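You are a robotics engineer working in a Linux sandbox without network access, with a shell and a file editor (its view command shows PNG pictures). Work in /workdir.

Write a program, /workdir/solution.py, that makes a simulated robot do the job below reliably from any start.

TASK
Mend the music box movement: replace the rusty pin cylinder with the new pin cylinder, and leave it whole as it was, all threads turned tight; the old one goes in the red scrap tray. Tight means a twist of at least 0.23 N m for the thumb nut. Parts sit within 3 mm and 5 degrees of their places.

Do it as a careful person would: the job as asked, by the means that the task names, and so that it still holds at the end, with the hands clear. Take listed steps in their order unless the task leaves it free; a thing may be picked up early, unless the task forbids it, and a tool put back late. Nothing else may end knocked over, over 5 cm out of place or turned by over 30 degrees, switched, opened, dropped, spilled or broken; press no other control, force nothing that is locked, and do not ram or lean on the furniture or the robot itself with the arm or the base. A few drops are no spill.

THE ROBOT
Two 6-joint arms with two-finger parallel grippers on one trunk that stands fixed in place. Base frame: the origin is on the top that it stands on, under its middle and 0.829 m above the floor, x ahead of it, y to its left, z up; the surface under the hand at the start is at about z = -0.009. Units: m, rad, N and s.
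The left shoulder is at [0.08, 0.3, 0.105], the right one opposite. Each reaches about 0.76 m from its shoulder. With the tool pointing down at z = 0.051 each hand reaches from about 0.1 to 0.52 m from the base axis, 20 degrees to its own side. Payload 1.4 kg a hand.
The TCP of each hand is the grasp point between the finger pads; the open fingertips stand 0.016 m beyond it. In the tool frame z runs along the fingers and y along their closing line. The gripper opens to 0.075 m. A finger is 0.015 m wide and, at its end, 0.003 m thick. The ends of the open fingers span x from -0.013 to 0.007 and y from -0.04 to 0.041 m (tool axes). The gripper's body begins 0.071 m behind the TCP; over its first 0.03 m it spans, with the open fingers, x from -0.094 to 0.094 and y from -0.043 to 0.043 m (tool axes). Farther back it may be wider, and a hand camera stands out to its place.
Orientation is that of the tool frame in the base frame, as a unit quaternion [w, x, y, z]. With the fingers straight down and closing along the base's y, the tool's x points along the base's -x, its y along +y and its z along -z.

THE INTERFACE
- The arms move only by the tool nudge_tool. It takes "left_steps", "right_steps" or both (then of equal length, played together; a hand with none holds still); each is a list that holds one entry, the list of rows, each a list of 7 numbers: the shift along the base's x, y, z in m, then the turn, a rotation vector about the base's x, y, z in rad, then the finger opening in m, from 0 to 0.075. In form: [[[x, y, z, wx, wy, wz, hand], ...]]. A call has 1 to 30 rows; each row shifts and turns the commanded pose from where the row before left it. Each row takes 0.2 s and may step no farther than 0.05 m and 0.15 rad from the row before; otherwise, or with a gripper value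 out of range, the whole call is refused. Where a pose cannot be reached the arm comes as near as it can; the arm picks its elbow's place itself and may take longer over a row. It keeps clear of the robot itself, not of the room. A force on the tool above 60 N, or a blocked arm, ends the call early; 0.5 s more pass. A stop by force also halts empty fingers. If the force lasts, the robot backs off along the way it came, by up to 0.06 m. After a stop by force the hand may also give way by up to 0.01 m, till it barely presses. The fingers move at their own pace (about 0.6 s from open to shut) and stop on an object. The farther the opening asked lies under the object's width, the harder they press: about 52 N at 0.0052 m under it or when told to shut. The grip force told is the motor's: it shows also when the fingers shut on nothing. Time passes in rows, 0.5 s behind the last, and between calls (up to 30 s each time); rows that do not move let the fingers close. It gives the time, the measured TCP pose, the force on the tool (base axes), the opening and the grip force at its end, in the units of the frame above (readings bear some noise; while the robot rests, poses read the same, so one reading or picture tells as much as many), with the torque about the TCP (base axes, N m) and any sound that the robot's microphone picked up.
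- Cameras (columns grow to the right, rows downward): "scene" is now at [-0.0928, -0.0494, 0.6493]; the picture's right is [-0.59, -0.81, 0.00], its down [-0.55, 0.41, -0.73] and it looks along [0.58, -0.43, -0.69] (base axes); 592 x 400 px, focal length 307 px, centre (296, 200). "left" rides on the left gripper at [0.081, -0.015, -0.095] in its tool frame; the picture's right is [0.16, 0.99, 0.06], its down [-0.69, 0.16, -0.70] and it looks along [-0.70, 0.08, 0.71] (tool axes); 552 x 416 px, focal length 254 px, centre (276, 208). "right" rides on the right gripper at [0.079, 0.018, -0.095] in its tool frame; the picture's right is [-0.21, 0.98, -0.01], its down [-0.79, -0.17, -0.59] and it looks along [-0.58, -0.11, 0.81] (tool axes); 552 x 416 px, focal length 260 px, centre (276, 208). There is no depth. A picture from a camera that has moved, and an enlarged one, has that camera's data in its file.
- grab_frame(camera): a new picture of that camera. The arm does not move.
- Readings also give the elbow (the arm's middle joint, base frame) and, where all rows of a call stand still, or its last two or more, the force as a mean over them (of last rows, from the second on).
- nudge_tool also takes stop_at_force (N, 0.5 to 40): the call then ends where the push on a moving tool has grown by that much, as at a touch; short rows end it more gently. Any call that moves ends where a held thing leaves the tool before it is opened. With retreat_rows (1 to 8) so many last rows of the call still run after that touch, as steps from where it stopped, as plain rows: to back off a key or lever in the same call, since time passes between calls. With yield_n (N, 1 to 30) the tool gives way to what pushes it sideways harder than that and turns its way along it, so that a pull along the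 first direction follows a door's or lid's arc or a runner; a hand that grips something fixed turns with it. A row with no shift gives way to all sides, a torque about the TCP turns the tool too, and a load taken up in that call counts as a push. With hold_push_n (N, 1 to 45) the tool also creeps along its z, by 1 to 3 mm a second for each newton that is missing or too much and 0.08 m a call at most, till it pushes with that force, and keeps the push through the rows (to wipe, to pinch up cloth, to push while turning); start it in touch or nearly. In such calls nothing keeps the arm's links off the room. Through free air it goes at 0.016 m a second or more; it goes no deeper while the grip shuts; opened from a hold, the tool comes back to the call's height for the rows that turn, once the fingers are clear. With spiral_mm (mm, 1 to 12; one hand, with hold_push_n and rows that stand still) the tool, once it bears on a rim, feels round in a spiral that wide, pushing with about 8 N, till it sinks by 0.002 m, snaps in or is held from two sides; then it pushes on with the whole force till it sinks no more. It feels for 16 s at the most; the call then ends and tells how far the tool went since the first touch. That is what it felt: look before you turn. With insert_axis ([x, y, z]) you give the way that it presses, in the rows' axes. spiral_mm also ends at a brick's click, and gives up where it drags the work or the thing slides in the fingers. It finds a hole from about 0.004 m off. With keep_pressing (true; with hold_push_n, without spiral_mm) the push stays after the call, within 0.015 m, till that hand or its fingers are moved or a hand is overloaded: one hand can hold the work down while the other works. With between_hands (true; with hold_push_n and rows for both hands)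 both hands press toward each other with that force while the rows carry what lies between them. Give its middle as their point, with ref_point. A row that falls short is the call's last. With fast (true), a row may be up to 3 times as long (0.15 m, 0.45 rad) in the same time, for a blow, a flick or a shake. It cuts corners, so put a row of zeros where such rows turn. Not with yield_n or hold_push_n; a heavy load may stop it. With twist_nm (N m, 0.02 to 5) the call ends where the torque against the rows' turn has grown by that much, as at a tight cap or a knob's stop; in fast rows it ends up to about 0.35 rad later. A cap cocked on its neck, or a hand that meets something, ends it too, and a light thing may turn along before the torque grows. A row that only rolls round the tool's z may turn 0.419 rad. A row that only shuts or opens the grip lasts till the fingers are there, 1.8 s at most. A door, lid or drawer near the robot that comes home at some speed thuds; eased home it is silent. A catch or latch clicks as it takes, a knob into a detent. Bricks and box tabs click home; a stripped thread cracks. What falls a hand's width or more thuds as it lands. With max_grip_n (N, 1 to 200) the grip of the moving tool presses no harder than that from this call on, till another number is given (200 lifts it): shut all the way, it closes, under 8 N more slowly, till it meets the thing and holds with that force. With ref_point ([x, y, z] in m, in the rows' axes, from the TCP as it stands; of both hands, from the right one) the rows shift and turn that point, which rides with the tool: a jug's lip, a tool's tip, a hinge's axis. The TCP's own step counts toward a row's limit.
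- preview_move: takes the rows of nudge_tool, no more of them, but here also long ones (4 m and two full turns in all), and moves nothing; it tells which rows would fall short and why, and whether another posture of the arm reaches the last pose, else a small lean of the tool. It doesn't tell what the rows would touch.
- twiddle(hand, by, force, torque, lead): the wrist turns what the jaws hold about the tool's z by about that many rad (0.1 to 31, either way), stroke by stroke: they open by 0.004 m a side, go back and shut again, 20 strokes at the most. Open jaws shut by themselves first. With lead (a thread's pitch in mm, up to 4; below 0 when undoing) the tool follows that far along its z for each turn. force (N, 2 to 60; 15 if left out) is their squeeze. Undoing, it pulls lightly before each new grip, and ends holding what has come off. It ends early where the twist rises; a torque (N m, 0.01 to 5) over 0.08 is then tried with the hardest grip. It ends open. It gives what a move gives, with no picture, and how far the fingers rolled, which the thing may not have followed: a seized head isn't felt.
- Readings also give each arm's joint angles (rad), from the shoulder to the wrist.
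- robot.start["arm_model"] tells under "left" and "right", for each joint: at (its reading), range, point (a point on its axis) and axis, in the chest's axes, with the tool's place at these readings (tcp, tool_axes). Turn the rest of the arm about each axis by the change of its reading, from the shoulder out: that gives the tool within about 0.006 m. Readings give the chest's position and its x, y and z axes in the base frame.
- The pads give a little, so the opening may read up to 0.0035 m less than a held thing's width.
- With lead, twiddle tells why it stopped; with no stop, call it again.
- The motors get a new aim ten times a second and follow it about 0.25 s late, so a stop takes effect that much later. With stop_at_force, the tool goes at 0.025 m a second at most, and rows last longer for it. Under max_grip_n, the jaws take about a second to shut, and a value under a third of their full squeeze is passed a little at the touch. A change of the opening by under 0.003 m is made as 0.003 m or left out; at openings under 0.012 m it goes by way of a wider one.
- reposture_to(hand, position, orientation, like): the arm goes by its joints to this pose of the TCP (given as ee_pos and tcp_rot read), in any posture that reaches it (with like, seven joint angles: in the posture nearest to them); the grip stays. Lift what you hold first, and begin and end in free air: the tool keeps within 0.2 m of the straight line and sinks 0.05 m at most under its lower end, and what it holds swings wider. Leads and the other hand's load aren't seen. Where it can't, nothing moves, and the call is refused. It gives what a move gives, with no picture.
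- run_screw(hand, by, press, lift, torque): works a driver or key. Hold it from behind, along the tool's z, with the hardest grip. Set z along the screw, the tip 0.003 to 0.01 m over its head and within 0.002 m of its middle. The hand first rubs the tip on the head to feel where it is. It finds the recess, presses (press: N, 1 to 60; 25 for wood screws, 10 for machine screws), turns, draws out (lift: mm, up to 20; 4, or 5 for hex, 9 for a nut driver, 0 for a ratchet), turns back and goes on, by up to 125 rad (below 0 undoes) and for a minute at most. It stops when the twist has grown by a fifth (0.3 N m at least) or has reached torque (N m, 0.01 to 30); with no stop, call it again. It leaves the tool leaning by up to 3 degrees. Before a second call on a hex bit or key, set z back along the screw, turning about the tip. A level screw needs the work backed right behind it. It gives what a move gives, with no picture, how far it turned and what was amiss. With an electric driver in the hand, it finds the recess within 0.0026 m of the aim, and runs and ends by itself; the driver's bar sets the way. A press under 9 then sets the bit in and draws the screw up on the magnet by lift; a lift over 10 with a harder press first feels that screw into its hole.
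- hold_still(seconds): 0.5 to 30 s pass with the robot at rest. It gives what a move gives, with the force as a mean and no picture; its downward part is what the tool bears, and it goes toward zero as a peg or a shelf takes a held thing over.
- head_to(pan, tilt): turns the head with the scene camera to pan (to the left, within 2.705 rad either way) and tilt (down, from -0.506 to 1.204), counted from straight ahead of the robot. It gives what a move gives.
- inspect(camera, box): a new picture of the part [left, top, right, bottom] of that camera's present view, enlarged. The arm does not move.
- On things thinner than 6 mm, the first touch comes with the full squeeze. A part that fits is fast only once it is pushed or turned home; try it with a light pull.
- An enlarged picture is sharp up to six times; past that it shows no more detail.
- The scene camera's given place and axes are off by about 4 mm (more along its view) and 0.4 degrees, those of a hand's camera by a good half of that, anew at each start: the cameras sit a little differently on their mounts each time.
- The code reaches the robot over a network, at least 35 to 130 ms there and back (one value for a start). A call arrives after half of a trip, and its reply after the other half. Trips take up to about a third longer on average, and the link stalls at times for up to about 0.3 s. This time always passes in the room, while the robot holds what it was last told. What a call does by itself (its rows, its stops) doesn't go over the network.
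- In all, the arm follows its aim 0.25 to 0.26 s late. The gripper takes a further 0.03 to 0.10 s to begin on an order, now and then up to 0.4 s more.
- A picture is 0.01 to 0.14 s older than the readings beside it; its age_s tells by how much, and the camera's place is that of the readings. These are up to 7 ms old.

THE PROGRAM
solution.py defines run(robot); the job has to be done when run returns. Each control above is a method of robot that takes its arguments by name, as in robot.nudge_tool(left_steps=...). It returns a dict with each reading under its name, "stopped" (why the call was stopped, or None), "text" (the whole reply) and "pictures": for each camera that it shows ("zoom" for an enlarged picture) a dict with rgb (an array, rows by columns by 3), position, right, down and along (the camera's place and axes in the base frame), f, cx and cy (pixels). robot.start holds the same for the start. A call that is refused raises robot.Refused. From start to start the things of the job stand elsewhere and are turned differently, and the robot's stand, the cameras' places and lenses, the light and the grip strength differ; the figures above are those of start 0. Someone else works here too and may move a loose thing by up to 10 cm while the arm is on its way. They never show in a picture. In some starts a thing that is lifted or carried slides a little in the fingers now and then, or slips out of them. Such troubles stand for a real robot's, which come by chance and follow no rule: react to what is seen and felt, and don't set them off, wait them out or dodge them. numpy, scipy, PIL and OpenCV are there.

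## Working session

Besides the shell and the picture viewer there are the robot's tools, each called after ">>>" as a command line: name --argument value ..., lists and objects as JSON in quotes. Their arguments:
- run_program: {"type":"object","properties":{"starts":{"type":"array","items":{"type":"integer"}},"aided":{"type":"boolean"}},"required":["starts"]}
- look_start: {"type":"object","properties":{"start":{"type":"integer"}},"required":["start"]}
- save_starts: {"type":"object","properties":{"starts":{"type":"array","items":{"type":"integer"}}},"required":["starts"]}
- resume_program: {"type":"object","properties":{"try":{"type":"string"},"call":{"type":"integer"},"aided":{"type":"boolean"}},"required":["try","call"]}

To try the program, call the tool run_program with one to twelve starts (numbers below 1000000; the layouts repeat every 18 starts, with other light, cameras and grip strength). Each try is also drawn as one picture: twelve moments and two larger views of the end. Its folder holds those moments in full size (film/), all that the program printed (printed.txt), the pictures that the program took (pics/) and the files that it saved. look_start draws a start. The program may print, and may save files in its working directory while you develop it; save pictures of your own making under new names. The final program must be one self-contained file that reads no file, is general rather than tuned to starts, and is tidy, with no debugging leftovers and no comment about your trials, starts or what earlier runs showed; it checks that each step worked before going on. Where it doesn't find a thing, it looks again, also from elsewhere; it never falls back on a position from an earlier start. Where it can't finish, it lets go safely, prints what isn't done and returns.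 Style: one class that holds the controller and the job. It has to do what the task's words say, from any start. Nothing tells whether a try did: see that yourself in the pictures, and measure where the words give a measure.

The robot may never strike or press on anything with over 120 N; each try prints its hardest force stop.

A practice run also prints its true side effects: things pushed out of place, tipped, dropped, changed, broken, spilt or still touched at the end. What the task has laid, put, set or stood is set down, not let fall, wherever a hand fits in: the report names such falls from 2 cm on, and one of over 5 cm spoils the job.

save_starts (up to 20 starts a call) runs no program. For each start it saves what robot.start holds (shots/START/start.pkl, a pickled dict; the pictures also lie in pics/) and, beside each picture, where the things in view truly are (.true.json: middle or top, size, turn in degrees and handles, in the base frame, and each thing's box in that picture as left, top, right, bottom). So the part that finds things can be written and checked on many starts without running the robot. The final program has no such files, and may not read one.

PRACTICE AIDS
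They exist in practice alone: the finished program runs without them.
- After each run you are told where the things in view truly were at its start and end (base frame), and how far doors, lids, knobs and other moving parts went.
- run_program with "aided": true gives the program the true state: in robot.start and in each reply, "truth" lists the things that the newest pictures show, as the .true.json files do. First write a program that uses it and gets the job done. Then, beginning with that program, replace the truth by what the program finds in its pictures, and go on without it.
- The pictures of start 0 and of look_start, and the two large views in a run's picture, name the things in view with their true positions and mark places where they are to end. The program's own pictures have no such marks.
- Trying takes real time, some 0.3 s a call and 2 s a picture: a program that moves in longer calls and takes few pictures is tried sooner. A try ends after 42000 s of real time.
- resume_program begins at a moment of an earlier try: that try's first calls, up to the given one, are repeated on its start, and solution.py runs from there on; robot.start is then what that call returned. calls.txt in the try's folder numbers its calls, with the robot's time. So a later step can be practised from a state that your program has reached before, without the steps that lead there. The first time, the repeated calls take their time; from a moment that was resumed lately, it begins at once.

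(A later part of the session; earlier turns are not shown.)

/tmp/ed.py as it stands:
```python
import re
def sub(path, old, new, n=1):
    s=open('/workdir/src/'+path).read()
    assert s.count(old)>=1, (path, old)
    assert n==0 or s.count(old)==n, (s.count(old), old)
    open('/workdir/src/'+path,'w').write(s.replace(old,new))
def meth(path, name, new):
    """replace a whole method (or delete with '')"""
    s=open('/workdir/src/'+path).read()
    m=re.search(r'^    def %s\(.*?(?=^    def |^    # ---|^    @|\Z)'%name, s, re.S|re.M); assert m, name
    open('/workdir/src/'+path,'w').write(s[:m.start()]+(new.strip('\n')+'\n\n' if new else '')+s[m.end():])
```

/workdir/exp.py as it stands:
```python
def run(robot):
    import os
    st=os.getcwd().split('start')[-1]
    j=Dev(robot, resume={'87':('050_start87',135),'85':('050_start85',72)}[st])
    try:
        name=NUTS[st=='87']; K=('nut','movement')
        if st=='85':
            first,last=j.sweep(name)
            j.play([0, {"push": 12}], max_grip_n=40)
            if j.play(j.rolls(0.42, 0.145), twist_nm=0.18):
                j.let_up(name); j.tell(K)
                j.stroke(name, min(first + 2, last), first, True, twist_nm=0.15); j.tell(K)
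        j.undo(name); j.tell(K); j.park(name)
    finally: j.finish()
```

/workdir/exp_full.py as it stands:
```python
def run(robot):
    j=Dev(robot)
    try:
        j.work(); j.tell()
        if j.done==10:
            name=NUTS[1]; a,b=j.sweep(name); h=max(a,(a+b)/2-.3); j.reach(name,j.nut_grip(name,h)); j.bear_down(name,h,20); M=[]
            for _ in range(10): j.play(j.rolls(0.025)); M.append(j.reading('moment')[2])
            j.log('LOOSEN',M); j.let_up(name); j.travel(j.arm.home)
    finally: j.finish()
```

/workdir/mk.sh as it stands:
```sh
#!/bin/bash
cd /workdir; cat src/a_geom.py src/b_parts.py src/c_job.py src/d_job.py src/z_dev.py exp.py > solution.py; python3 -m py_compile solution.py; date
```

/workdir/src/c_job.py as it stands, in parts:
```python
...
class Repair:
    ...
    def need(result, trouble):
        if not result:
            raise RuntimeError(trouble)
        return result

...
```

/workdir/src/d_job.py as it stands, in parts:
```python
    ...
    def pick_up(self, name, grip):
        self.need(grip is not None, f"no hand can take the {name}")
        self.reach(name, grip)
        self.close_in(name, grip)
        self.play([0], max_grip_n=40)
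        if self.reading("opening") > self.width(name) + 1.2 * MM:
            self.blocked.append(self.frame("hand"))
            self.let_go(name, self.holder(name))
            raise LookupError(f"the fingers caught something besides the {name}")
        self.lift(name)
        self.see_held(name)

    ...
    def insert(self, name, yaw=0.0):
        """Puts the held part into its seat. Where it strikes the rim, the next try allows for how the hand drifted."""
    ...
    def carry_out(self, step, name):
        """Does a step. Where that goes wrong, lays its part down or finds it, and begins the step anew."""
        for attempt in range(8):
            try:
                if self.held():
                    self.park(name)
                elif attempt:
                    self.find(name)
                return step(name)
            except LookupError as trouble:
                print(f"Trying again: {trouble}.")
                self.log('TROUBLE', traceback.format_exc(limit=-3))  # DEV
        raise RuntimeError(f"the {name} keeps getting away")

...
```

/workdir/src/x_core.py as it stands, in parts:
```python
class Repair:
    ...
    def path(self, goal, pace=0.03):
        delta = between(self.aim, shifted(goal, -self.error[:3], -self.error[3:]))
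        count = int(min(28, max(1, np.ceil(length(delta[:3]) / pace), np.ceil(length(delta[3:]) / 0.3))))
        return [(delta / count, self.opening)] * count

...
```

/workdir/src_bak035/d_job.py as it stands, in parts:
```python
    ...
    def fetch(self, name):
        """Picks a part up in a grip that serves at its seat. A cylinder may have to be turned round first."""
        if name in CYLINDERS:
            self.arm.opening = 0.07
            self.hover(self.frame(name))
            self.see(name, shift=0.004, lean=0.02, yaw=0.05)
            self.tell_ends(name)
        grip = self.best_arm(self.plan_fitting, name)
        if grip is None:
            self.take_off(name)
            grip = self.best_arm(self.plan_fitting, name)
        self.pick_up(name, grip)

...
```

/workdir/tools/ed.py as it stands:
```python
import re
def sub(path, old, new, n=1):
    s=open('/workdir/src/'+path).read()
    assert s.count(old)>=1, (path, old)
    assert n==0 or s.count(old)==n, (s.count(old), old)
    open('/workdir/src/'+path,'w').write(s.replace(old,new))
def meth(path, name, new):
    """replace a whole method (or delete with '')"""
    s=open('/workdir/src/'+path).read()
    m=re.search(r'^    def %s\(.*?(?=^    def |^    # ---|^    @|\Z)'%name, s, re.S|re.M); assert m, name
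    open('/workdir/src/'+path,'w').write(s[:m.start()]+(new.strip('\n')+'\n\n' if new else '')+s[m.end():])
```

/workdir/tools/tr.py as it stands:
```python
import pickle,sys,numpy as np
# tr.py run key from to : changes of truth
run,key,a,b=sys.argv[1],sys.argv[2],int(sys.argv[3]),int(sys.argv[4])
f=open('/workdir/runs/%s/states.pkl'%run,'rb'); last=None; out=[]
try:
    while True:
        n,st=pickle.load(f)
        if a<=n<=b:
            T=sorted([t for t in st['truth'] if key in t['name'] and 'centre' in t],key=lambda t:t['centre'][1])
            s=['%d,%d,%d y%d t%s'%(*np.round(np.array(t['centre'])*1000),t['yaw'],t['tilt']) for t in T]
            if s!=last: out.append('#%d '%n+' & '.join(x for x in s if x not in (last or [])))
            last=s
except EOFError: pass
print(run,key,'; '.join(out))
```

>>> resume_program --try "050_start87" --call 135 --aided true

```text
start 87: the program ran to its end; ended at 408 s after 59 calls; force stops 0; side effects: the hand isn't clear of music nut0; picture: runs/052_start87/film.png
truly, at the start (base frame, m): new pin cylinder middle [0.41, -0.32, 0.031], turned -79.0 degrees; bearing keeper middle [0.365, -0.144, 0.065], turned -76.0 degrees; thumb nut middle [0.341, -0.084, 0.068], turned 107.0 degrees; thumb nut middle [0.371, -0.209, 0.066], turned -76.0 degrees; rusty pin cylinder middle [0.356, -0.146, 0.051], turned -76.0 degrees; red scrap tray top [0.314, -0.336, 0.012], turned -79.0 degrees; roller heater lid middle [0.451, 0.287, 0.101], turned to -0.0 degrees (shut 0.0, open 95.0); roller heater middle [0.452, 0.288, 0.035], turned -79.0 degrees; roller heater switch middle [0.398, 0.2, 0.028], turned to -0.0 degrees (shut 0.0, open 50.0); red scrap tray middle [0.314, -0.336, 0.016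], turned -79.0 degrees; hair dryer switch middle [0.273, 0.3, 0.047], turned to -0.0 degrees (shut 0.0, open 50.0); repair board middle [0.338, -0.21, 0.017], turned -79.0 degrees; hot roller middle [0.269, 0.358, 0.03], turned 101.0 degrees; hair dryer cord middle [0.47, 0.44, 0.055]; music box movement middle [0.351, -0.147, 0.04], turned -76.0 degrees; hair dryer middle [0.263, 0.265, 0.036], turned -79.0 degrees
truly, at the end (base frame, m): new pin cylinder middle [0.411, -0.32, 0.031], turned -79.0 degrees; bearing keeper middle [0.367, -0.145, 0.065], turned -77.0 degrees; thumb nut middle [0.272, -0.05, 0.014], turned 109.0 degrees; thumb nut middle [0.24, -0.057, 0.014], turned -128.0 degrees; rusty pin cylinder middle [0.358, -0.147, 0.051], turned -76.0 degrees; red scrap tray top [0.315, -0.337, 0.012], turned -79.0 degrees; roller heater lid middle [0.451, 0.287, 0.101], turned to -0.0 degrees (shut 0.0, open 95.0); roller heater middle [0.452, 0.288, 0.035], turned -79.0 degrees; music box movement middle [0.352, -0.148, 0.04], turned -77.0 degrees; roller heater switch middle [0.398, 0.2, 0.028], turned to -0.0 degrees (shut 0.0, open 50.0); hair dryer switch middle [0.273, 0.3, 0.047], turned to -0.0 degrees (shut 0.0, open 50.0); wax heat dial middle [0.401, 0.048, 0.04], turned to 0.0 degrees (shut 0.0, open 140.0); hot roller middle [0.269, 0.358, 0.03], turned 101.0 degrees; repair board middle [0.339, -0.21, 0.017], turned -79.0 degrees; hair dryer cord middle [0.47, 0.44, 0.055]; hair dryer middle [0.263, 0.265, 0.036], turned -79.0 degrees
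truly, parts that move: roller heater lid turns from 0 (shut) to 95 (open) degrees: -0 at the start, -0 to -0 on the way, -0 at the end; roller heater switch turns from 0 (shut) to 50 (open) degrees: -0 at the start, -0 to -0 on the way, -0 at the end; hair dryer switch turns from 0 (shut) to 50 (open) degrees: -0 at the start, -0 to -0 on the way, -0 at the end; wax heat dial turns from 0 (shut) to 140 (open) degrees: 0 at the start, 0 to 0 on the way, 0 at the end
```

>>> resume_program --try "050_start85" --call 72 --aided true

```text
start 85: the program ran to its end; ended at 241 s after 47 calls; force stops 0; side effects: none; picture: runs/053_start85/film.png
truly, at the start (base frame, m): new pin cylinder middle [0.299, -0.428, 0.024], turned -97.0 degrees; bearing keeper middle [0.326, -0.235, 0.056], turned -97.0 degrees; thumb nut middle [0.325, -0.173, 0.057], turned -97.0 degrees; thumb nut middle [0.31, -0.294, 0.058], turned 51.0 degrees; rusty pin cylinder middle [0.317, -0.234, 0.043], turned -97.0 degrees; hair dryer switch middle [0.371, 0.197, 0.042], turned to -0.0 degrees (shut 0.0, open 50.0); hot roller middle [0.386, 0.253, 0.024], turned 83.0 degrees; nail lamp button middle [0.493, -0.361, 0.103], slid to -0.0 (shut 0.0, open 0.003); hair dryer middle [0.35, 0.167, 0.03], turned -97.0 degrees; nail lamp middle [0.48, -0.304, 0.047], turned -97.0 degrees; music box movement middle [0.312, -0.233, 0.032], turned -97.0 degrees; cleaner start button middle [0.471, 0.332, 0.019], slid to -0.0 (shut 0.0, open 0.003); roller heater lid middle [0.535, 0.127, 0.096], turned to -0.0 degrees (shut 0.0, open 95.0); repair board middle [0.268, -0.307, 0.011], turned -97.0 degrees; roller heater switch middle [0.457, 0.062, 0.022], turned to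 -0.0 degrees (shut 0.0, open 50.0); roller heater middle [0.536, 0.127, 0.029], turned -97.0 degrees
truly, at the end (base frame, m): new pin cylinder middle [0.299, -0.428, 0.024], turned -97.0 degrees; bearing keeper middle [0.321, -0.236, 0.056], turned -91.0 degrees; thumb nut middle [0.313, -0.175, 0.057], turned -91.0 degrees; thumb nut middle [0.232, -0.142, 0.007], turned 27.0 degrees; rusty pin cylinder middle [0.312, -0.236, 0.043], turned -91.0 degrees; red scrap tray top [0.207, -0.413, 0.005], turned -97.0 degrees; hair dryer switch middle [0.371, 0.197, 0.042], turned to -0.0 degrees (shut 0.0, open 50.0); hot roller middle [0.386, 0.253, 0.024], turned 83.0 degrees; music box movement middle [0.307, -0.236, 0.032], turned -91.0 degrees; hair dryer middle [0.35, 0.167, 0.03], turned -97.0 degrees; cleaner start button middle [0.471, 0.332, 0.019], slid to -0.0 (shut 0.0, open 0.003); repair board middle [0.268, -0.307, 0.011], turned -97.0 degrees; roller heater lid middle [0.535, 0.127, 0.096], turned to -0.0 degrees (shut 0.0, open 95.0); wax heat dial middle [0.41, -0.083, 0.034], turned to 0.0 degrees (shut 0.0, open 140.0); roller heater switch middle [0.457, 0.062, 0.022], turned to -0.0 degrees (shut 0.0, open 50.0); roller heater middle [0.536, 0.127, 0.029], turned -97.0 degrees
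truly, parts that move: hair dryer switch turns from 0 (shut) to 50 (open) degrees: -0 at the start, -0 to -0 on the way, -0 at the end; nail lamp button slides from 0 (shut) to 3 (open) mm: -0 at the start, -0 to -0 on the way, -0 at the end; cleaner start button slides from 0 (shut) to 3 (open) mm: -0 at the start, -0 to -0 on the way, -0 at the end; roller heater lid turns from 0 (shut) to 95 (open) degrees: -0 at the start, -0 to -0 on the way, -0 at the end; roller heater switch turns from 0 (shut) to 50 (open) degrees: -0 at the start, -0 to -0 on the way, -0 at the end; wax heat dial turns from 0 (shut) to 140 (open) degrees: 0 at the start, 0 to 0 on the way, 0 at the end; ultrasonic cleaner lid turns from 0 (shut) to 100 (open) degrees: -0 at the start, -0 to -0 on the way, -0 at the end
```

```bash
cd /workdir && ./lgs 052_start87 140 160 150; ./lgs 052_start87 178 190 150; ./lgs 053_start85 0 115 150; python3 tools/tr.py 053_start85 movem 15 180
```

```text
#140 far side [0.1 -0.8 -0.3] S0.71 hand [-1.4 0.8 8.1]
 #141 g40 r=[-7.1 -15.7 -32.3] [-6 3.3 -0.1] n2 op0 -> [340.9 -78.6 87.1] [2.1 -1.4 -75.5] F [-3 -3 12] Mz 0.01 op 23.1 32 
 #142 twist=0.22 r=[-9.6 8.7 0.1] [13.4 7.3 222.9] n10 op0 -> [340.9 -76.9 88.6] [2.5 -1 -72.5] F [2 1 3] Mz 0.11 op 23.4 32  2 TWIST; RESET 
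 #143 r=[0 0 2] [0 0 0] n2 op39 -> [340.8 -77 88.5] [2.2 -1.2 -72.6] F [1 1 1] Mz 0.04 op 38.3 0 
#144 far side [-1 0.3 0.1] S0.70 hand [-1.7 -0.3 7.2]
 #145 r=[-3.4 -1.6 -4.5] [-2 -4.9 111.5] n18 op39 -> [337.7 -80.8 82.5] [3 -1.5 38.7] F [-1 0 -1] Mz -0.02 op 38.3 0 
 #146 r=[-0.1 1.4 2.2] [-0.2 0.2 0.2] n12 op39 -> [338.8 -77.8 85.7] [3.1 -1.5 39] F [1 0 0] Mz 0.02 op 38.3 0 
 #147 r=[-0.8 -0.4 0.3] [-0.2 0.1 0.1] n12 op39 -> [336.3 -78.9 83.6] [2.5 -0.9 39.1] F [1 1 -1] Mz -0.05 op 38.3 0 
#148 far side [0.3 1.9 -0.4] S0.76 hand [-4.2 1.2 5.9]
 #149 r=[1 2.2 1.1] [0.1 -0.1 0] n12 op39 -> [337.3 -77.1 86.1] [2.7 -1 39.1] F [-5 -4 -2] Mz 0.04 op 38.3 0 
#150 far side [0 -0.2 -0.6] S0.77 hand [-2 0.4 8.7]
 #151 g40 r=[-5 -6.4 -25] [-3.3 3.1 0.1] n2 op0 -> [337.7 -76.5 84.7] [2.7 -1 39.1] F [3 2 11] Mz 0.05 op 23.4 37 
 #152 tw r=[1 -8.2 -4.3] [-5.6 -5 -114.6] n14 op0 -> [340.5 -77.1 87.8] [1.7 -0.8 -74.8] F [3 3 15] Mz 0.11 op 23.4 33 
 #153 r=[4.1 15 28.3] [3.4 -8 114.5] n19 op39 -> [337.7 -77.1 86.1] [2.7 -1.2 39.2] F [-1 0 0] Mz -0.03 op 38.6 0 
 #154 r=[3 0.7 33.3] [2.7 4.8 -114.4] n10 op39 -> [341.5 -73.9 118.3] [1.9 -1.1 -74.9] F [3 1 1] Mz 0.05 op 38.6 0 
#155 movement [0.3 -1.1 0] [0 0 0.1] S0.73 hand [-67 -3.7 107.6]
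far side [-0.4 -0.4 0.6] S0.77 hand [-3.7 -1.6 37.4]
 #156 r=[-0.2 -1.5 -7.5] [0 -0.1 0.1] n12 op39 -> [339.4 -76.4 111.1] [1.9 -1.3 -75.2] F [0 -1 -1] Mz 0.03 op 38.6 0 
 #157 r=[0.7 -0.4 -22.1] [0.3 -0.1 -0.1] n12 op39 -> [340 -76.8 88.8] [2.3 -1.3 -75.2] F [-2 -1 -1] Mz -0.03 op 38.6 0 
#158 far side [0.5 -0.8 -0.1] S0.73 hand [-2.7 0.8 7.5]
 #159 g40 r=[-7 -15.7 -32.2] [-6 3.3 -0.1] n2 op0 -> [339.9 -76.7 86.3] [1.9 -1.5 -75.2] F [0 1 11] Mz 0.09 op 23.4 32 
 #160 twist=0.22 r=[-9.7 8.4 0] [13.2 7.3 222.9] n10 op0 -> [338.1 -76.6 84.2] [2.8 0.2 147.2] F [2 3 13] Mz -0.07 op 23.4 32 
#178 far side [-0.1 0 0] S0.75 hand [-1.4 0.6 8.6]
 #179 g40 r=[-6.9 -15.6 -32.3] [-6 3.3 -0.1] n2 op0 -> [340.2 -77.7 87.9] [2.1 -1.4 -75.2] F [0 0 12] Mz 0.06 op 23.1 32 
 #180 twist=0.18 r=[1.2 0.7 0.9] [0.8 1 24.1] n3 op0 -> [341.1 -78.7 86.9] [2.1 -1.9 -52.2] F [-3 -1 10] Mz -0.08 op 23.1 32 
 #181 r=[2.7 13.7 28.2] [3.8 -6.5 89.7] n7 op0 -> [337.8 -77.6 88.4] [3.8 -1.2 37.6] F [-5 -4 -3] Mz -0.04 op 23.1 33 
 #182 r=[1.5 -0.7 16.1] [-1.8 -4.9 109.5] n8 op0 -> [340.6 -80 101.6] [2.4 0.1 147.6] F [2 2 0] Mz -0.05 op 23.1 32 
#183 movement [-2.6 4.5 -1.3] [1 0.4 0.3] S0.71 hand [39 42.3 94.1]
#184 far side [-1.5 -1.2 1.2] [-0.4 -0.2 0] S0.75 hand [-1.6 0.1 8.7]
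TRUE thumb [345 -88 85] y-114 t2; thumb [240 -57 14] y-128 t0; music [352 -148 40] y-77 t0;
parking keeper [-84 60] gap 15.5 0 lean 0 yaw 11
parking far side nut [-32 170] gap 7.3 0 lean 0 yaw 13
 #185 r=[-69.6 39.3 18.1] [0.9 7.5 -135.6] n10 op0 -> [270 -38.6 120] [4 -0.4 12.8] F [5 4 1] Mz 0.1 op 23.1 32 
#186 far side [-0.2 0 0.3] [0.1 0.4 0] S0.80 hand [-1.4 0.2 8.4]
#187 board [-0.8 -2.2 -0.3] [0 0 -0.4] S0.72 hand [-24.4 -174.6 109.5]
tray 0 []
parking keeper [-84 60] gap 16.5 0 lean 0 yaw 13
parking far side nut [-36 170] gap 6.6 0 lean 1 yaw 10
 #188 r=[-2.9 -1.9 -74.1] [-0.1 -0.3 -2.5] n5 op0 -> [267.3 -40 52.8] [5 -1.9 9.8] F [1 1 2] Mz -0.02 op 23.1 33 
#189 far side [0 0 0] [0 -0.1 0] S0.78 hand [-1.4 0.2 8.5]
 #190 r=[0.2 0.2 -22] [0 0.1 0] n6 op0 -> [267.5 -40.1 30.5] [4.7 -1.7 9.8] F [-1 1 2] Mz -0.01 op 23.1 32 
 #73 hold_still secon=0.5 -> [311.9 -293.9 77.4] [1 2.5 -112.3] F [0 0 0] Mz 0.02 op 37.6 0 
 #74 g40 r=[-11.8 -7.5 -19.1] [-2.6 4.3 0] n2 op0 -> [311.3 -294.2 76.7] [0.8 2.6 -112.3] F [0 1 11] Mz -0.01 op 21.7 36 
 #75 twist=0.18 r=[1.6 0 1.7] [2.7 0.2 23.9] n3 op0 -> [313.1 -294.1 77.9] [1.3 3 -110.1] F [4 -1 3] Mz 0.09 op 21.7 36  3 TWIST; RESET 
 #76 r=[0 0 0] [0 0 0] n5 op37 -> [312.9 -294.2 77.6] [1.2 2.8 -110.3] F [2 -1 1] Mz 0.05 op 36.9 0 
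TRUE thumb [313 -174 57] y-91 t0; thumb [310 -296 64] y-127 t0; music [306 -235 32] y-91 t0;
#77 key side [1.5 0.2 -0.1] S0.77 hand [-1.3 -0.2 9.2]
 #78 r=[-3.4 -2.2 0.7] [5.2 -2.1 112.1] n18 op37 -> [307.4 -296.8 77.2] [1.1 2.6 1.5] F [2 0 0] Mz -0.02 op 36.9 0 
 #79 r=[1.4 0.3 0.8] [-0.2 0.1 0.4] n12 op37 -> [308.9 -297.1 77.9] [0.9 2.8 1.8] F [0 0 -1] Mz 0.03 op 36.9 0 
#80 key side [-0.2 0.8 -0.1] S0.68 hand [-2.2 1.4 8]
 #81 g40 r=[-3.9 -0.9 -14.6] [-0.3 2.4 0.1] n2 op0 -> [309 -296.6 77.5] [1.1 2.9 1.8] F [-2 0 8] Mz -0.01 op 22.0 35 
 #82 tw r=[-4.9 -4.5 -6.4] [-13.7 -0.3 -114.1] n14 op0 -> [313 -295.6 75] [0.7 3.2 -111.9] F [2 1 12] Mz 0.08 op 21.7 34 
 #83 r=[9.2 6.4 20.9] [7.6 -6.1 114.4] n19 op37 -> [309.7 -296 78.8] [1 2.5 1.9] F [-1 0 -1] Mz 0.03 op 36.9 0 
TRUE thumb [313 -175 57] y-91 t0; thumb [311 -297 63] y119 t0; music [307 -236 32] y-91 t0;
 #84 r=[3.2 2.3 28.6] [-4.6 2.1 -114.1] n10 op37 -> [313.8 -292.6 108.6] [1.1 2.7 -111.9] F [4 0 2] Mz 0.04 op 36.9 0 
#85 movement [-1.5 -0.2 8.4] [-0.2 0.4 0.9] S0.21 hand [56.5 -15.3 98.3]
movement [-6.8 -1.6 -0.3] [-0.4 0.3 6.3] S0.69* hand [53.3 -19.6 107]
key side [-0.5 -0.1 -0.1] S0.86 hand [-4.2 0.1 40.1]
 #86 r=[-0.4 -1.3 -29.7] [-0.1 0.2 6.3] n13 op37 -> [313.1 -294.8 77.4] [0.4 3.1 -106] F [-1 1 -1] Mz 0.01 op 36.9 0 
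#87 key side [0.1 -0.1 -0.2] S0.72 hand [-1.4 -0.5 9.1]
 #88 g40 r=[-10.9 -7.4 -18.7] [-2.5 4.1 0] n2 op0 -> [312.8 -295 76.7] [0.1 3.3 -105.9] F [0 -2 10] Mz 0.04 op 21.7 35 
 #89 twist=0.22 r=[-2.2 7.4 -0.4] [27.4 -0.2 222.1] n10 op0 -> [310.2 -299.6 75.6] [0.4 4.1 116.6] F [1 0 12] Mz -0.06 op 21.7 35 
 #90 r=[12.8 0.2 19.2] [-12.9 -3.6 -223.2] n24 op37 -> [312.7 -294.9 78.4] [0.4 2.7 -105.8] F [0 0 -1] Mz 0.0 op 36.5 0 
#91 key side [0.6 -0.9 0.1] S0.75 hand [-1.7 0.4 10]
 #92 g40 r=[-10.9 -7.4 -18.7] [-2.5 4.1 0] n2 op0 -> [312.4 -295.7 77.6] [0 3 -105.8] F [-1 -1 9] Mz 0.01 op 22.0 36 
 #93 twist=0.22 r=[-2.2 7.4 -0.4] [27.4 -0.2 222.1] n10 op0 -> [310.7 -299.8 76.2] [0.6 4 116.7] F [1 0 12] Mz -0.08 op 22.0 36 
 #94 r=[13.4 -0.2 18.6] [-12.9 -3.6 -223.2] n24 op37 -> [312.7 -295.2 77.6] [0.4 3.1 -105.9] F [-2 2 -1] Mz -0.04 op 37.2 0 
#95 key side [0 0.1 -0.2] S0.73 hand [-1.8 0.6 9.2]
 #96 g40 r=[-10.9 -7.4 -18.7] [-2.5 4.1 0] n2 op0 -> [312.7 -296.3 76.9] [0 3.2 -105.9] F [2 0 13] Mz -0.05 op 22.0 36 
 #97 twist=0.22 r=[-2.2 7.4 -0.4] [27.4 -0.2 222.1] n10 op0 -> [310.9 -299.5 75.4] [0.7 4 116.6] F [1 0 12] Mz -0.06 op 22.0 36 
 #98 r=[13.5 -0.3 19.1] [-12.9 -3.6 -223.2] n24 op37 -> [313.6 -295.4 77.7] [0.3 2.8 -105.9] F [-2 1 -1] Mz 0.05 op 36.9 0 
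#99 key side [0.4 -0.5 0.1] S0.74 hand [-1.9 -0.4 9.3]
 #100 g40 r=[-10.9 -7.4 -18.7] [-2.5 4.1 0] n2 op0 -> [313.2 -296.2 76.8] [-0.1 3.1 -105.8] F [-2 1 12] Mz -0.07 op 22.0 35 
 #101 twist=0.22 r=[-2.2 7.4 -0.4] [27.4 -0.3 222.1] n10 op0 -> [311.1 -300.5 75.6] [0.7 4.3 116.5] F [2 0 12] Mz -0.09 op 22.0 36 
 #102 r=[12.9 -0.2 19.1] [-12.9 -3.6 -223.2] n24 op37 -> [313.1 -295.3 77.5] [0.3 3 -105.9] F [-1 1 -1] Mz -0.02 op 36.9 0 
#103 key side [-0.1 0.2 0.1] S0.77 hand [-1.6 0.1 9.1]
 #104 g40 r=[-10.9 -7.4 -18.7] [-2.5 4.1 0] n2 op0 -> [313.2 -296.5 76.9] [-0.1 3.1 -105.9] F [0 0 8] Mz 0.03 op 22.0 36 
 #105 twist=0.18 r=[1.6 0.2 1.8] [2.8 0.3 23.9] n3 op0 -> [312.2 -296.1 77.6] [0.5 3 -83] F [-2 1 10] Mz -0.09 op 22.0 36 
 #106 r=[6.4 4.5 19] [6.7 -4.2 89.6] n7 op0 -> [309 -297.2 79.4] [1.1 2.8 6.7] F [-3 1 -2] Mz -0.05 op 22.0 36 
 #107 r=[1.5 -3.7 12.3] [5.3 0.3 109.5] n8 op0 -> [316.3 -301.5 92.1] [0.4 3 116.8] F [4 1 0] Mz -0.07 op 22.0 36 
#108 movement [-2.6 0.7 -0.5] [1.2 -0.6 0.1] S0.69 hand [-56.5 -24.1 92.2]
#109 key side [-1 -1.8 -0.6] [-1 -0.4 0] S0.76 hand [-1.8 0 9.3]
TRUE thumb [313 -175 57] y-91 t0; thumb [317 -297 80] y153 t1; music [307 -236 32] y-91 t0;
parking keeper [-68 50] gap 14.1 0 lean 0 yaw -1
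parking key side nut [-56 150] gap 14.1 0 lean 1 yaw -7
 #110 r=[-81.8 148.7 23.9] [-5.4 -1.2 -126.1] n10 op0 -> [232.8 -154.4 116.1] [0.1 1.8 -8.9] F [5 1 1] Mz 0.0 op 22.0 36 
#111 key side [-0.3 0.1 0.4] [0.5 0.3 0] S0.76 hand [-1.5 0.1 8.9]
#112 board [-0.2 -1.2 1.1] [0 0 0.1] S0.66 hand [-53.9 -150.7 112.4]
tray 5 [array([201.3 -411  -7.3 77.9 159.6])]
parking keeper [-68 60] gap 14.4 0 lean 0 yaw -1
parking key side nut [-56 160] gap 12.3 0 lean 1 yaw -7
 #113 r=[0.7 8 -74] [-0.6 -0.3 0.1] n5 op0 -> [230.9 -146.2 46.5] [0.1 0.8 -8.8] F [2 -1 2] Mz 0.01 op 22.0 35 
#114 key side [-0.1 0 0.1] [-0.2 -0.1 0] S0.76 hand [-1.5 0.1 8.8]
 #115 r=[-0.1 -0.1 -22] [0.2 0.1 0] n6 op0 -> [232 -145.1 24.3] [0.1 0.8 -8.8] F [1 1 1] Mz 0.0 op 22.0 36 
053_start85 movem #72 312,-234,32 y-97 t0; #75 307,-235,32 y-91 t0; #76 306,-235,32 y-91 t0; #81 306,-236,32 y-91 t0; #82 307,-236,32 y-91 t0
```

```bash
cd /workdir && python3 - <<'EOF'
import sys; sys.path.insert(0,'tools')
from ed import *
sub('d_job.py','''        self.need(grip is not None, f"no hand can take the {name}")
''','''        if grip is None:
            raise LookupError(f"no hand can take the {name} as it seems to lie")
''')
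sub('d_job.py','''raise RuntimeError(f"the {name} keeps getting away")''','''raise RuntimeError(f"every try with the {name} failed")''')
EOF
cp exp_full.py exp.py; ./mk.sh
```

```text
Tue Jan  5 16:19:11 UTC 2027
```

>>> run_program --starts '[74,85,87,89,90,92,93,94,95,96,97,98]' --aided true

```text
start 74: the program ran to its end; ended at 834 s after 455 calls; force stops 0; side effects: none; picture: runs/054_start74/film.png
truly, at the start (base frame, m): new pin cylinder middle [0.383, -0.37, 0.021], turned -86.0 degrees; bearing keeper middle [0.35, -0.187, 0.055], turned -99.0 degrees; thumb nut middle [0.351, -0.123, 0.056], turned -99.0 degrees; thumb nut middle [0.331, -0.248, 0.057], turned 146.0 degrees; rusty pin cylinder middle [0.341, -0.185, 0.042], turned -99.0 degrees; red scrap tray top [0.287, -0.375, 0.002], turned -86.0 degrees; hair dryer switch middle [0.323, 0.26, 0.038], turned to -0.0 degrees (shut 0.0, open 50.0); roller heater lid middle [0.498, 0.225, 0.092], turned to -0.0 degrees (shut 0.0, open 95.0); hot roller middle [0.326, 0.317, 0.021], turned 94.0 degrees; repair board middle [0.326, -0.254, 0.008], turned -86.0 degrees; cleaner start button middle [0.393, 0.413, 0.016], slid to -0.0 (shut 0.0, open 0.003); nail lamp button middle [0.557, -0.261, 0.1], slid to -0.0 (shut 0.0, open 0.003); roller heater middle [0.499, 0.226, 0.026], turned -86.0 degrees; hair dryer middle [0.309, 0.226, 0.027], turned -86.0 degrees; music box movement middle [0.335, -0.184, 0.03], turned -99.0 degrees; hair dryer cord middle [0.535, 0.375, 0.046]
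truly, at the end (base frame, m): new pin cylinder middle [0.34, -0.189, 0.042], turned -100.0 degrees; bearing keeper middle [0.349, -0.191, 0.055], turned -100.0 degrees; thumb nut middle [0.351, -0.128, 0.056], turned 77.0 degrees; thumb nut middle [0.329, -0.252, 0.056], turned 66.0 degrees; rusty pin cylinder middle [0.288, -0.375, 0.015], turned 95.0 degrees; red scrap tray top [0.286, -0.376, 0.002], turned -86.0 degrees; hair dryer switch middle [0.323, 0.26, 0.038], turned to -0.0 degrees (shut 0.0, open 50.0); roller heater lid middle [0.498, 0.225, 0.092], turned to -0.0 degrees (shut 0.0, open 95.0); hot roller middle [0.326, 0.317, 0.021], turned 94.0 degrees; repair board middle [0.325, -0.256, 0.008], turned -86.0 degrees; cleaner start button middle [0.393, 0.413, 0.016], slid to -0.0 (shut 0.0, open 0.003); music box movement middle [0.334, -0.189, 0.03], turned -100.0 degrees; red scrap tray middle [0.286, -0.376, 0.006], turned -86.0 degrees; roller heater middle [0.499, 0.226, 0.026], turned -86.0 degrees; hair dryer middle [0.309, 0.226, 0.027], turned -86.0 degrees; hair dryer cord middle [0.535, 0.375, 0.046]
truly, parts that move: hair dryer switch turns from 0 (shut) to 50 (open) degrees: -0 at the start, -0 to -0 on the way, -0 at the end; roller heater lid turns from 0 (shut) to 95 (open) degrees: -0 at the start, -0 to -0 on the way, -0 at the end; cleaner start button slides from 0 (shut) to 3 (open) mm: -0 at the start, -0 to -0 on the way, -0 at the end; nail lamp button slides from 0 (shut) to 3 (open) mm: -0 at the start, -0 to -0 on the way, -0 at the end; roller heater switch turns from 0 (shut) to 50 (open) degrees: -0 at the start, -0 to -0 on the way, -0 at the end; curling wand switch turns from 0 (shut) to 50 (open) degrees: -0 at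 the start, -0 to -0 on the way, -0 at the end; wax heat dial turns from 0 (shut) to 140 (open) degrees: 0 at the start, 0 to 0 on the way, 0 at the end
The new cylinder is in, the keeper is on, both nuts are tight and the rusty cylinder is in the tray.

start 85: the program ran to its end; ended at 941 s after 492 calls; force stops 0; side effects: none; picture: runs/054_start85/film.png
truly, at the start (base frame, m): new pin cylinder middle [0.299, -0.428, 0.024], turned -97.0 degrees; bearing keeper middle [0.326, -0.235, 0.056], turned -97.0 degrees; thumb nut middle [0.325, -0.173, 0.057], turned -97.0 degrees; thumb nut middle [0.31, -0.294, 0.058], turned 51.0 degrees; rusty pin cylinder middle [0.317, -0.234, 0.043], turned -97.0 degrees; hair dryer switch middle [0.371, 0.197, 0.042], turned to -0.0 degrees (shut 0.0, open 50.0); hot roller middle [0.386, 0.253, 0.024], turned 83.0 degrees; nail lamp button middle [0.493, -0.361, 0.103], slid to -0.0 (shut 0.0, open 0.003); hair dryer middle [0.35, 0.167, 0.03], turned -97.0 degrees; nail lamp middle [0.48, -0.304, 0.047], turned -97.0 degrees; music box movement middle [0.312, -0.233, 0.032], turned -97.0 degrees; cleaner start button middle [0.471, 0.332, 0.019], slid to -0.0 (shut 0.0, open 0.003); roller heater lid middle [0.535, 0.127, 0.096], turned to -0.0 degrees (shut 0.0, open 95.0); repair board middle [0.268, -0.307, 0.011], turned -97.0 degrees; roller heater switch middle [0.457, 0.062, 0.022], turned to -0.0 degrees (shut 0.0, open 50.0); roller heater middle [0.536, 0.127, 0.029], turned -97.0 degrees
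truly, at the end (base frame, m): new pin cylinder middle [0.313, -0.238, 0.043], turned -103.0 degrees; bearing keeper middle [0.323, -0.24, 0.056], turned -103.0 degrees; thumb nut middle [0.328, -0.179, 0.057], turned -91.0 degrees; thumb nut middle [0.299, -0.297, 0.057], turned 28.0 degrees; rusty pin cylinder middle [0.208, -0.414, 0.017], turned 83.0 degrees; hair dryer switch middle [0.371, 0.197, 0.042], turned to -0.0 degrees (shut 0.0, open 50.0); hot roller middle [0.386, 0.253, 0.024], turned 83.0 degrees; hair dryer middle [0.35, 0.167, 0.03], turned -97.0 degrees; music box movement middle [0.308, -0.237, 0.032], turned -103.0 degrees; repair board middle [0.267, -0.309, 0.011], turned -98.0 degrees; cleaner start button middle [0.471, 0.332, 0.019], slid to -0.0 (shut 0.0, open 0.003); roller heater lid middle [0.535, 0.127, 0.096], turned to -0.0 degrees (shut 0.0, open 95.0); roller heater switch middle [0.457, 0.062, 0.022], turned to -0.0 degrees (shut 0.0, open 50.0); nail lamp middle [0.48, -0.304, 0.047], turned -97.0 degrees; roller heater middle [0.536, 0.127, 0.029], turned -97.0 degrees; red scrap tray middle [0.206, -0.415, 0.009], turned -98.0 degrees
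truly, parts that move: hair dryer switch turns from 0 (shut) to 50 (open) degrees: -0 at the start, -0 to -0 on the way, -0 at the end; nail lamp button slides from 0 (shut) to 3 (open) mm: -0 at the start, -0 to -0 on the way, -0 at the end; cleaner start button slides from 0 (shut) to 3 (open) mm: -0 at the start, -0 to -0 on the way, -0 at the end; roller heater lid turns from 0 (shut) to 95 (open) degrees: -0 at the start, -0 to -0 on the way, -0 at the end; roller heater switch turns from 0 (shut) to 50 (open) degrees: -0 at the start, -0 to -0 on the way, -0 at the end; wax heat dial turns from 0 (shut) to 140 (open) degrees: 0 at the start, 0 to 0 on the way, 0 at the end; ultrasonic cleaner lid turns from 0 (shut) to 100 (open) degrees: -0 at the start, -0 to -0 on the way, -0 at the end; curling wand switch turns from 0 (shut) to 50 (open) degrees: -0 at the start, -0 to -0 on the way, -0 at the end
The new cylinder is in, the keeper is on, both nuts are tight and the rusty cylinder is in the tray.

start 87: the program ran to its end; ended at 913 s after 493 calls; force stops 0; side effects: none; picture: runs/054_start87/film.png
truly, at the start (base frame, m): new pin cylinder middle [0.41, -0.32, 0.031], turned -79.0 degrees; bearing keeper middle [0.365, -0.144, 0.065], turned -76.0 degrees; thumb nut middle [0.341, -0.084, 0.068], turned 107.0 degrees; thumb nut middle [0.371, -0.209, 0.066], turned -76.0 degrees; rusty pin cylinder middle [0.356, -0.146, 0.051], turned -76.0 degrees; red scrap tray top [0.314, -0.336, 0.012], turned -79.0 degrees; roller heater lid middle [0.451, 0.287, 0.101], turned to -0.0 degrees (shut 0.0, open 95.0); roller heater middle [0.452, 0.288, 0.035], turned -79.0 degrees; roller heater switch middle [0.398, 0.2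, 0.028], turned to -0.0 degrees (shut 0.0, open 50.0); red scrap tray middle [0.314, -0.336, 0.016], turned -79.0 degrees; hair dryer switch middle [0.273, 0.3, 0.047], turned to -0.0 degrees (shut 0.0, open 50.0); repair board middle [0.338, -0.21, 0.017], turned -79.0 degrees; hot roller middle [0.269, 0.358, 0.03], turned 101.0 degrees; hair dryer cord middle [0.47, 0.44, 0.055]; music box movement middle [0.351, -0.147, 0.04], turned -76.0 degrees; hair dryer middle [0.263, 0.265, 0.036], turned -79.0 degrees
truly, at the end (base frame, m): new pin cylinder middle [0.357, -0.149, 0.051], turned -77.0 degrees; bearing keeper middle [0.366, -0.147, 0.065], turned -77.0 degrees; thumb nut middle [0.342, -0.086, 0.066], turned -165.0 degrees; thumb nut middle [0.371, -0.212, 0.066], turned -139.0 degrees; rusty pin cylinder middle [0.317, -0.338, 0.024], turned 102.0 degrees; red scrap tray top [0.314, -0.337, 0.012], turned -79.0 degrees; roller heater lid middle [0.451, 0.287, 0.101], turned to -0.0 degrees (shut 0.0, open 95.0); roller heater middle [0.452, 0.288, 0.035], turned -79.0 degrees; red scrap tray middle [0.314, -0.337, 0.016], turned -79.0 degrees; roller heater switch middle [0.398, 0.2, 0.028], turned to -0.0 degrees (shut 0.0, open 50.0); hair dryer switch middle [0.273, 0.3, 0.047], turned to -0.0 degrees (shut 0.0, open 50.0); repair board middle [0.338, -0.211, 0.017], turned -79.0 degrees; hot roller middle [0.269, 0.358, 0.03], turned 101.0 degrees; hair dryer cord middle [0.47, 0.44, 0.055]; music box movement middle [0.351, -0.15, 0.04], turned -77.0 degrees; hair dryer middle [0.263, 0.265, 0.036], turned -79.0 degrees
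truly, parts that move: roller heater lid turns from 0 (shut) to 95 (open) degrees: -0 at the start, -0 to -0 on the way, -0 at the end; roller heater switch turns from 0 (shut) to 50 (open) degrees: -0 at the start, -0 to -0 on the way, -0 at the end; hair dryer switch turns from 0 (shut) to 50 (open) degrees: -0 at the start, -0 to -0 on the way, -0 at the end; nail lamp button slides from 0 (shut) to 3 (open) mm: -0 at the start, -0 to -0 on the way, -0 at the end; wax heat dial turns from 0 (shut) to 140 (open) degrees: 0 at the start, 0 to 0 on the way, 0 at the end; cleaner start button slides from 0 (shut) to 3 (open) mm: -0 at the start, -0 to -0 on the way, -0 at the end; curling wand switch turns from 0 (shut) to 50 (open) degrees: -0 at the start, -0 to -0 on the way, -0 at the end
Trying again: the key side nut is not where it was.
The new cylinder is in, the keeper is on, both nuts are tight and the rusty cylinder is in the tray.

start 89: the program ran to its end; ended at 855 s after 450 calls; force stops 0; side effects: none; picture: runs/054_start89/film.png
truly, at the start (base frame, m): new pin cylinder middle [0.39, -0.334, 0.024], turned -83.0 degrees; bearing keeper middle [0.364, -0.156, 0.059], turned -96.0 degrees; thumb nut middle [0.362, -0.091, 0.06], turned -97.0 degrees; thumb nut middle [0.348, -0.218, 0.059], turned -96.0 degrees; rusty pin cylinder middle [0.355, -0.155, 0.045], turned -96.0 degrees; red scrap tray top [0.294, -0.343, 0.005], turned -83.0 degrees; roller heater lid middle [0.481, 0.267, 0.095], turned to -0.0 degrees (shut 0.0, open 95.0); hair dryer switch middle [0.304, 0.294, 0.041], turned to -0.0 degrees (shut 0.0, open 50.0); roller heater middle [0.481, 0.267, 0.029], turned -83.0 degrees; hot roller middle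 [0.305, 0.351, 0.024], turned 97.0 degrees; roller heater switch middle [0.42, 0.184, 0.022], turned to -0.0 degrees (shut 0.0, open 50.0); repair board middle [0.328, -0.22, 0.011], turned -83.0 degrees; red scrap tray middle [0.294, -0.343, 0.009], turned -83.0 degrees; hair dryer middle [0.291, 0.259, 0.029], turned -83.0 degrees; nail lamp button middle [0.559, -0.217, 0.102], slid to -0.0 (shut 0.0, open 0.003); hair dryer cord middle [0.511, 0.418, 0.049]
truly, at the end (base frame, m): new pin cylinder middle [0.359, -0.157, 0.045], turned -96.0 degrees; bearing keeper middle [0.368, -0.158, 0.059], turned -96.0 degrees; thumb nut middle [0.365, -0.094, 0.06], turned -178.0 degrees; thumb nut middle [0.352, -0.22, 0.06], turned -144.0 degrees; rusty pin cylinder middle [0.292, -0.344, 0.018], turned 97.0 degrees; red scrap tray top [0.294, -0.343, 0.005], turned -83.0 degrees; roller heater lid middle [0.481, 0.267, 0.095], turned to -0.0 degrees (shut 0.0, open 95.0); hair dryer switch middle [0.304, 0.294, 0.041], turned to -0.0 degrees (shut 0.0, open 50.0); roller heater middle [0.481, 0.267, 0.029], turned -83.0 degrees; hot roller middle [0.305, 0.351, 0.024], turned 97.0 degrees; roller heater switch middle [0.42, 0.184, 0.022], turned to -0.0 degrees (shut 0.0, open 50.0); red scrap tray middle [0.294, -0.343, 0.009], turned -83.0 degrees; repair board middle [0.328, -0.22, 0.011], turned -83.0 degrees; hair dryer middle [0.291, 0.259, 0.029], turned -83.0 degrees; hair dryer cord middle [0.511, 0.418, 0.049]; cleaner start button middle [0.368, 0.45, 0.019], slid to -0.0 (shut 0.0, open 0.003)
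truly, parts that move: roller heater lid turns from 0 (shut) to 95 (open) degrees: -0 at the start, -0 to -0 on the way, -0 at the end; hair dryer switch turns from 0 (shut) to 50 (open) degrees: -0 at the start, -0 to -0 on the way, -0 at the end; roller heater switch turns from 0 (shut) to 50 (open) degrees: -0 at the start, -0 to -0 on the way, -0 at the end; nail lamp button slides from 0 (shut) to 3 (open) mm: -0 at the start, -0 to -0 on the way, -0 at the end; cleaner start button slides from 0 (shut) to 3 (open) mm: -0 at the start, -0 to -0 on the way, -0 at the end; wax heat dial turns from 0 (shut) to 140 (open) degrees: 0 at the start, 0 to 0 on the way, 0 at the end; curling wand switch turns from 0 (shut) to 50 (open) degrees: -0 at the start, -0 to -0 on the way, -0 at the end
The new cylinder is in, the keeper is on, both nuts are tight and the rusty cylinder is in the tray.

start 90: the program ran to its end; ended at 976 s after 559 calls; force stops 0; side effects: none; picture: runs/054_start90/film.png
truly, at the start (base frame, m): new pin cylinder middle [0.328, -0.382, 0.022], turned -93.0 degrees; bearing keeper middle [0.32, -0.17, 0.056], turned -82.0 degrees; thumb nut middle [0.302, -0.108, 0.058], turned 149.0 degrees; thumb nut middle [0.32, -0.234, 0.057], turned -82.0 degrees; rusty pin cylinder middle [0.311, -0.171, 0.042], turned -82.0 degrees; hair dryer switch middle [0.348, 0.252, 0.038], turned to -0.0 degrees (shut 0.0, open 50.0); hot roller middle [0.358, 0.309, 0.021], turned 87.0 degrees; nail lamp button middle [0.514, -0.295, 0.1], slid to -0.0 (shut 0.0, open 0.003); hair dryer middle [0.329, 0.22, 0.026], turned -93.0 degrees; cleaner start button middle [0.437, 0.395, 0.016], slid to -0.0 (shut 0.0, open 0.003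); nail lamp middle [0.497, -0.239, 0.043], turned -93.0 degrees; roller heater lid middle [0.517, 0.196, 0.092], turned to -0.0 degrees (shut 0.0, open 95.0); repair board middle [0.286, -0.258, 0.008], turned -93.0 degrees; music box movement middle [0.305, -0.172, 0.03], turned -82.0 degrees; ultrasonic cleaner lid middle [0.511, 0.441, 0.09], turned to -0.0 degrees (shut 0.0, open 100.0); roller heater middle [0.518, 0.196, 0.026], turned -93.0 degrees
truly, at the end (base frame, m): new pin cylinder middle [0.309, -0.172, 0.042], turned -83.0 degrees; bearing keeper middle [0.318, -0.171, 0.056], turned -82.0 degrees; thumb nut middle [0.301, -0.108, 0.057], turned 52.0 degrees; thumb nut middle [0.317, -0.235, 0.057], turned -178.0 degrees; rusty pin cylinder middle [0.231, -0.374, 0.015], turned 86.0 degrees; red scrap tray top [0.231, -0.374, 0.002], turned -93.0 degrees; hair dryer switch middle [0.348, 0.252, 0.038], turned to -0.0 degrees (shut 0.0, open 50.0); hot roller middle [0.358, 0.309, 0.021], turned 87.0 degrees; hair dryer middle [0.329, 0.22, 0.026], turned -93.0 degrees; cleaner start button middle [0.437, 0.395, 0.016], slid to -0.0 (shut 0.0, open 0.003); repair board middle [0.285, -0.259, 0.008], turned -93.0 degrees; roller heater lid middle [0.517, 0.196, 0.092], turned to -0.0 degrees (shut 0.0, open 95.0); red scrap tray middle [0.231, -0.374, 0.006], turned -93.0 degrees; music box movement middle [0.303, -0.172, 0.03], turned -83.0 degrees; ultrasonic cleaner lid middle [0.511, 0.441, 0.09], turned to -0.0 degrees (shut 0.0, open 100.0); roller heater middle [0.518, 0.196, 0.026], turned -93.0 degrees
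truly, parts that move: hair dryer switch turns from 0 (shut) to 50 (open) degrees: -0 at the start, -0 to -0 on the way, -0 at the end; nail lamp button slides from 0 (shut) to 3 (open) mm: -0 at the start, -0 to -0 on the way, -0 at the end; cleaner start button slides from 0 (shut) to 3 (open) mm: -0 at the start, -0 to -0 on the way, -0 at the end; roller heater lid turns from 0 (shut) to 95 (open) degrees: -0 at the start, -0 to -0 on the way, -0 at the end; ultrasonic cleaner lid turns from 0 (shut) to 100 (open) degrees: -0 at the start, -0 to -0 on the way, -0 at the end; wax heat dial turns from 0 (shut) to 140 (open) degrees: 0 at the start, 0 to 0 on the way, 0 at the end; curling wand switch turns from 0 (shut) to 50 (open) degrees: -0 at the start, -0 to -0 on the way, -0 at the end; roller heater switch turns from 0 (shut) to 50 (open) degrees: -0 at the start, -0 to -0 on the way, -0 at the end
The new cylinder is in, the keeper is on, both nuts are tight and the rusty cylinder is in the tray.

start 92: the program ran to its end; ended at 888 s after 513 calls; force stops 0; side effects: none; picture: runs/054_start92/film.png
truly, at the start (base frame, m): new pin cylinder middle [0.383, -0.37, 0.021], turned -86.0 degrees; bearing keeper middle [0.35, -0.187, 0.055], turned -99.0 degrees; thumb nut middle [0.351, -0.123, 0.056], turned -99.0 degrees; thumb nut middle [0.331, -0.248, 0.057], turned 146.0 degrees; rusty pin cylinder middle [0.341, -0.185, 0.042], turned -99.0 degrees; red scrap tray top [0.287, -0.375, 0.002], turned -86.0 degrees; hair dryer switch middle [0.323, 0.26, 0.038], turned to -0.0 degrees (shut 0.0, open 50.0); roller heater lid middle [0.498, 0.225, 0.092], turned to -0.0 degrees (shut 0.0, open 95.0); hot roller middle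 [0.326, 0.317, 0.021], turned 94.0 degrees; repair board middle [0.326, -0.254, 0.008], turned -86.0 degrees; cleaner start button middle [0.393, 0.413, 0.016], slid to -0.0 (shut 0.0, open 0.003); nail lamp button middle [0.557, -0.261, 0.1], slid to -0.0 (shut 0.0, open 0.003); roller heater middle [0.499, 0.226, 0.026], turned -86.0 degrees; hair dryer middle [0.309, 0.226, 0.027], turned -86.0 degrees; music box movement middle [0.335, -0.184, 0.03], turned -99.0 degrees; hair dryer cord middle [0.535, 0.375, 0.046]
truly, at the end (base frame, m): new pin cylinder middle [0.339, -0.189, 0.042], turned -100.0 degrees; bearing keeper middle [0.349, -0.191, 0.055], turned -100.0 degrees; thumb nut middle [0.35, -0.126, 0.056], turned 127.0 degrees; thumb nut middle [0.329, -0.251, 0.056], turned 60.0 degrees; rusty pin cylinder middle [0.288, -0.376, 0.015], turned 95.0 degrees; red scrap tray top [0.287, -0.376, 0.002], turned -86.0 degrees; hair dryer switch middle [0.323, 0.26, 0.038], turned to -0.0 degrees (shut 0.0, open 50.0); roller heater lid middle [0.498, 0.225, 0.092], turned to -0.0 degrees (shut 0.0, open 95.0); hot roller middle [0.326, 0.317, 0.021], turned 94.0 degrees; repair board middle [0.325, -0.256, 0.008], turned -86.0 degrees; cleaner start button middle [0.393, 0.413, 0.016], slid to -0.0 (shut 0.0, open 0.003); red scrap tray middle [0.287, -0.376, 0.006], turned -86.0 degrees; music box movement middle [0.334, -0.188, 0.03], turned -100.0 degrees; roller heater middle [0.499, 0.226, 0.026], turned -86.0 degrees; hair dryer middle [0.309, 0.226, 0.027], turned -86.0 degrees; hair dryer cord middle [0.535, 0.375, 0.046]
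truly, parts that move: hair dryer switch turns from 0 (shut) to 50 (open) degrees: -0 at the start, -0 to -0 on the way, -0 at the end; roller heater lid turns from 0 (shut) to 95 (open) degrees: -0 at the start, -0 to -0 on the way, -0 at the end; cleaner start button slides from 0 (shut) to 3 (open) mm: -0 at the start, -0 to -0 on the way, -0 at the end; nail lamp button slides from 0 (shut) to 3 (open) mm: -0 at the start, -0 to -0 on the way, -0 at the end; roller heater switch turns from 0 (shut) to 50 (open) degrees: -0 at the start, -0 to -0 on the way, -0 at the end; wax heat dial turns from 0 (shut) to 140 (open) degrees: 0 at the start, 0 to 0 on the way, 0 at the end; curling wand switch turns from 0 (shut) to 50 (open) degrees: -0 at the start, -0 to -0 on the way, -0 at the end
The new cylinder is in, the keeper is on, both nuts are tight and the rusty cylinder is in the tray.

start 93: the program ran to its end; ended at 1131 s after 631 calls; force stops 0; side effects: none; picture: runs/054_start93/film.png
truly, at the start (base frame, m): new pin cylinder middle [0.395, -0.289, 0.03], turned -86.0 degrees; bearing keeper middle [0.383, -0.084, 0.065], turned -86.0 degrees; thumb nut middle [0.37, -0.02, 0.067], turned -105.0 degrees; thumb nut middle [0.379, -0.149, 0.067], turned 113.0 degrees; rusty pin cylinder middle [0.374, -0.084, 0.051], turned -86.0 degrees; red scrap tray top [0.298, -0.292, 0.011], turned -86.0 degrees; hair dryer switch middle [0.34, 0.344, 0.046], turned to -0.0 degrees (shut 0.0, open 50.0); roller heater lid middle [0.514, 0.308, 0.1], turned to -0.0 degrees (shut 0.0, open 95.0); roller heater switch middle [0.45, 0.229, 0.027], turned to -0.0 degrees (shut 0.0, open 50.0); hair dryer middle [0.325, 0.31, 0.035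], turned -86.0 degrees; hot roller middle [0.343, 0.402, 0.029], turned 94.0 degrees; red scrap tray middle [0.298, -0.292, 0.015], turned -86.0 degrees; roller heater middle [0.515, 0.308, 0.034], turned -86.0 degrees; repair board middle [0.338, -0.17, 0.017], turned -86.0 degrees; curling wand switch middle [0.318, -0.452, 0.043], turned to -0.0 degrees (shut 0.0, open 50.0); curling wand cord middle [0.576, -0.351, 0.048]
truly, at the end (base frame, m): new pin cylinder middle [0.376, -0.087, 0.051], turned -87.0 degrees; bearing keeper middle [0.385, -0.087, 0.065], turned -87.0 degrees; thumb nut middle [0.372, -0.023, 0.066], turned 54.0 degrees; thumb nut middle [0.38, -0.152, 0.066], turned 126.0 degrees; rusty pin cylinder middle [0.299, -0.292, 0.024], turned 95.0 degrees; red scrap tray top [0.298, -0.293, 0.011], turned -86.0 degrees; hair dryer switch middle [0.34, 0.344, 0.046], turned to -0.0 degrees (shut 0.0, open 50.0); roller heater lid middle [0.514, 0.308, 0.1], turned to -0.0 degrees (shut 0.0, open 95.0); roller heater switch middle [0.45, 0.229, 0.027], turned to -0.0 degrees (shut 0.0, open 50.0); red scrap tray middle [0.298, -0.293, 0.015], turned -86.0 degrees; hair dryer middle [0.325, 0.31, 0.035], turned -86.0 degrees; hot roller middle [0.343, 0.402, 0.029], turned 94.0 degrees; roller heater middle [0.515, 0.308, 0.034], turned -86.0 degrees; repair board middle [0.339, -0.171, 0.017], turned -86.0 degrees; curling wand switch middle [0.318, -0.452, 0.043], turned to -0.0 degrees (shut 0.0, open 50.0); cleaner start button middle [0.411, 0.497, 0.024], slid to -0.0 (shut 0.0, open 0.003)
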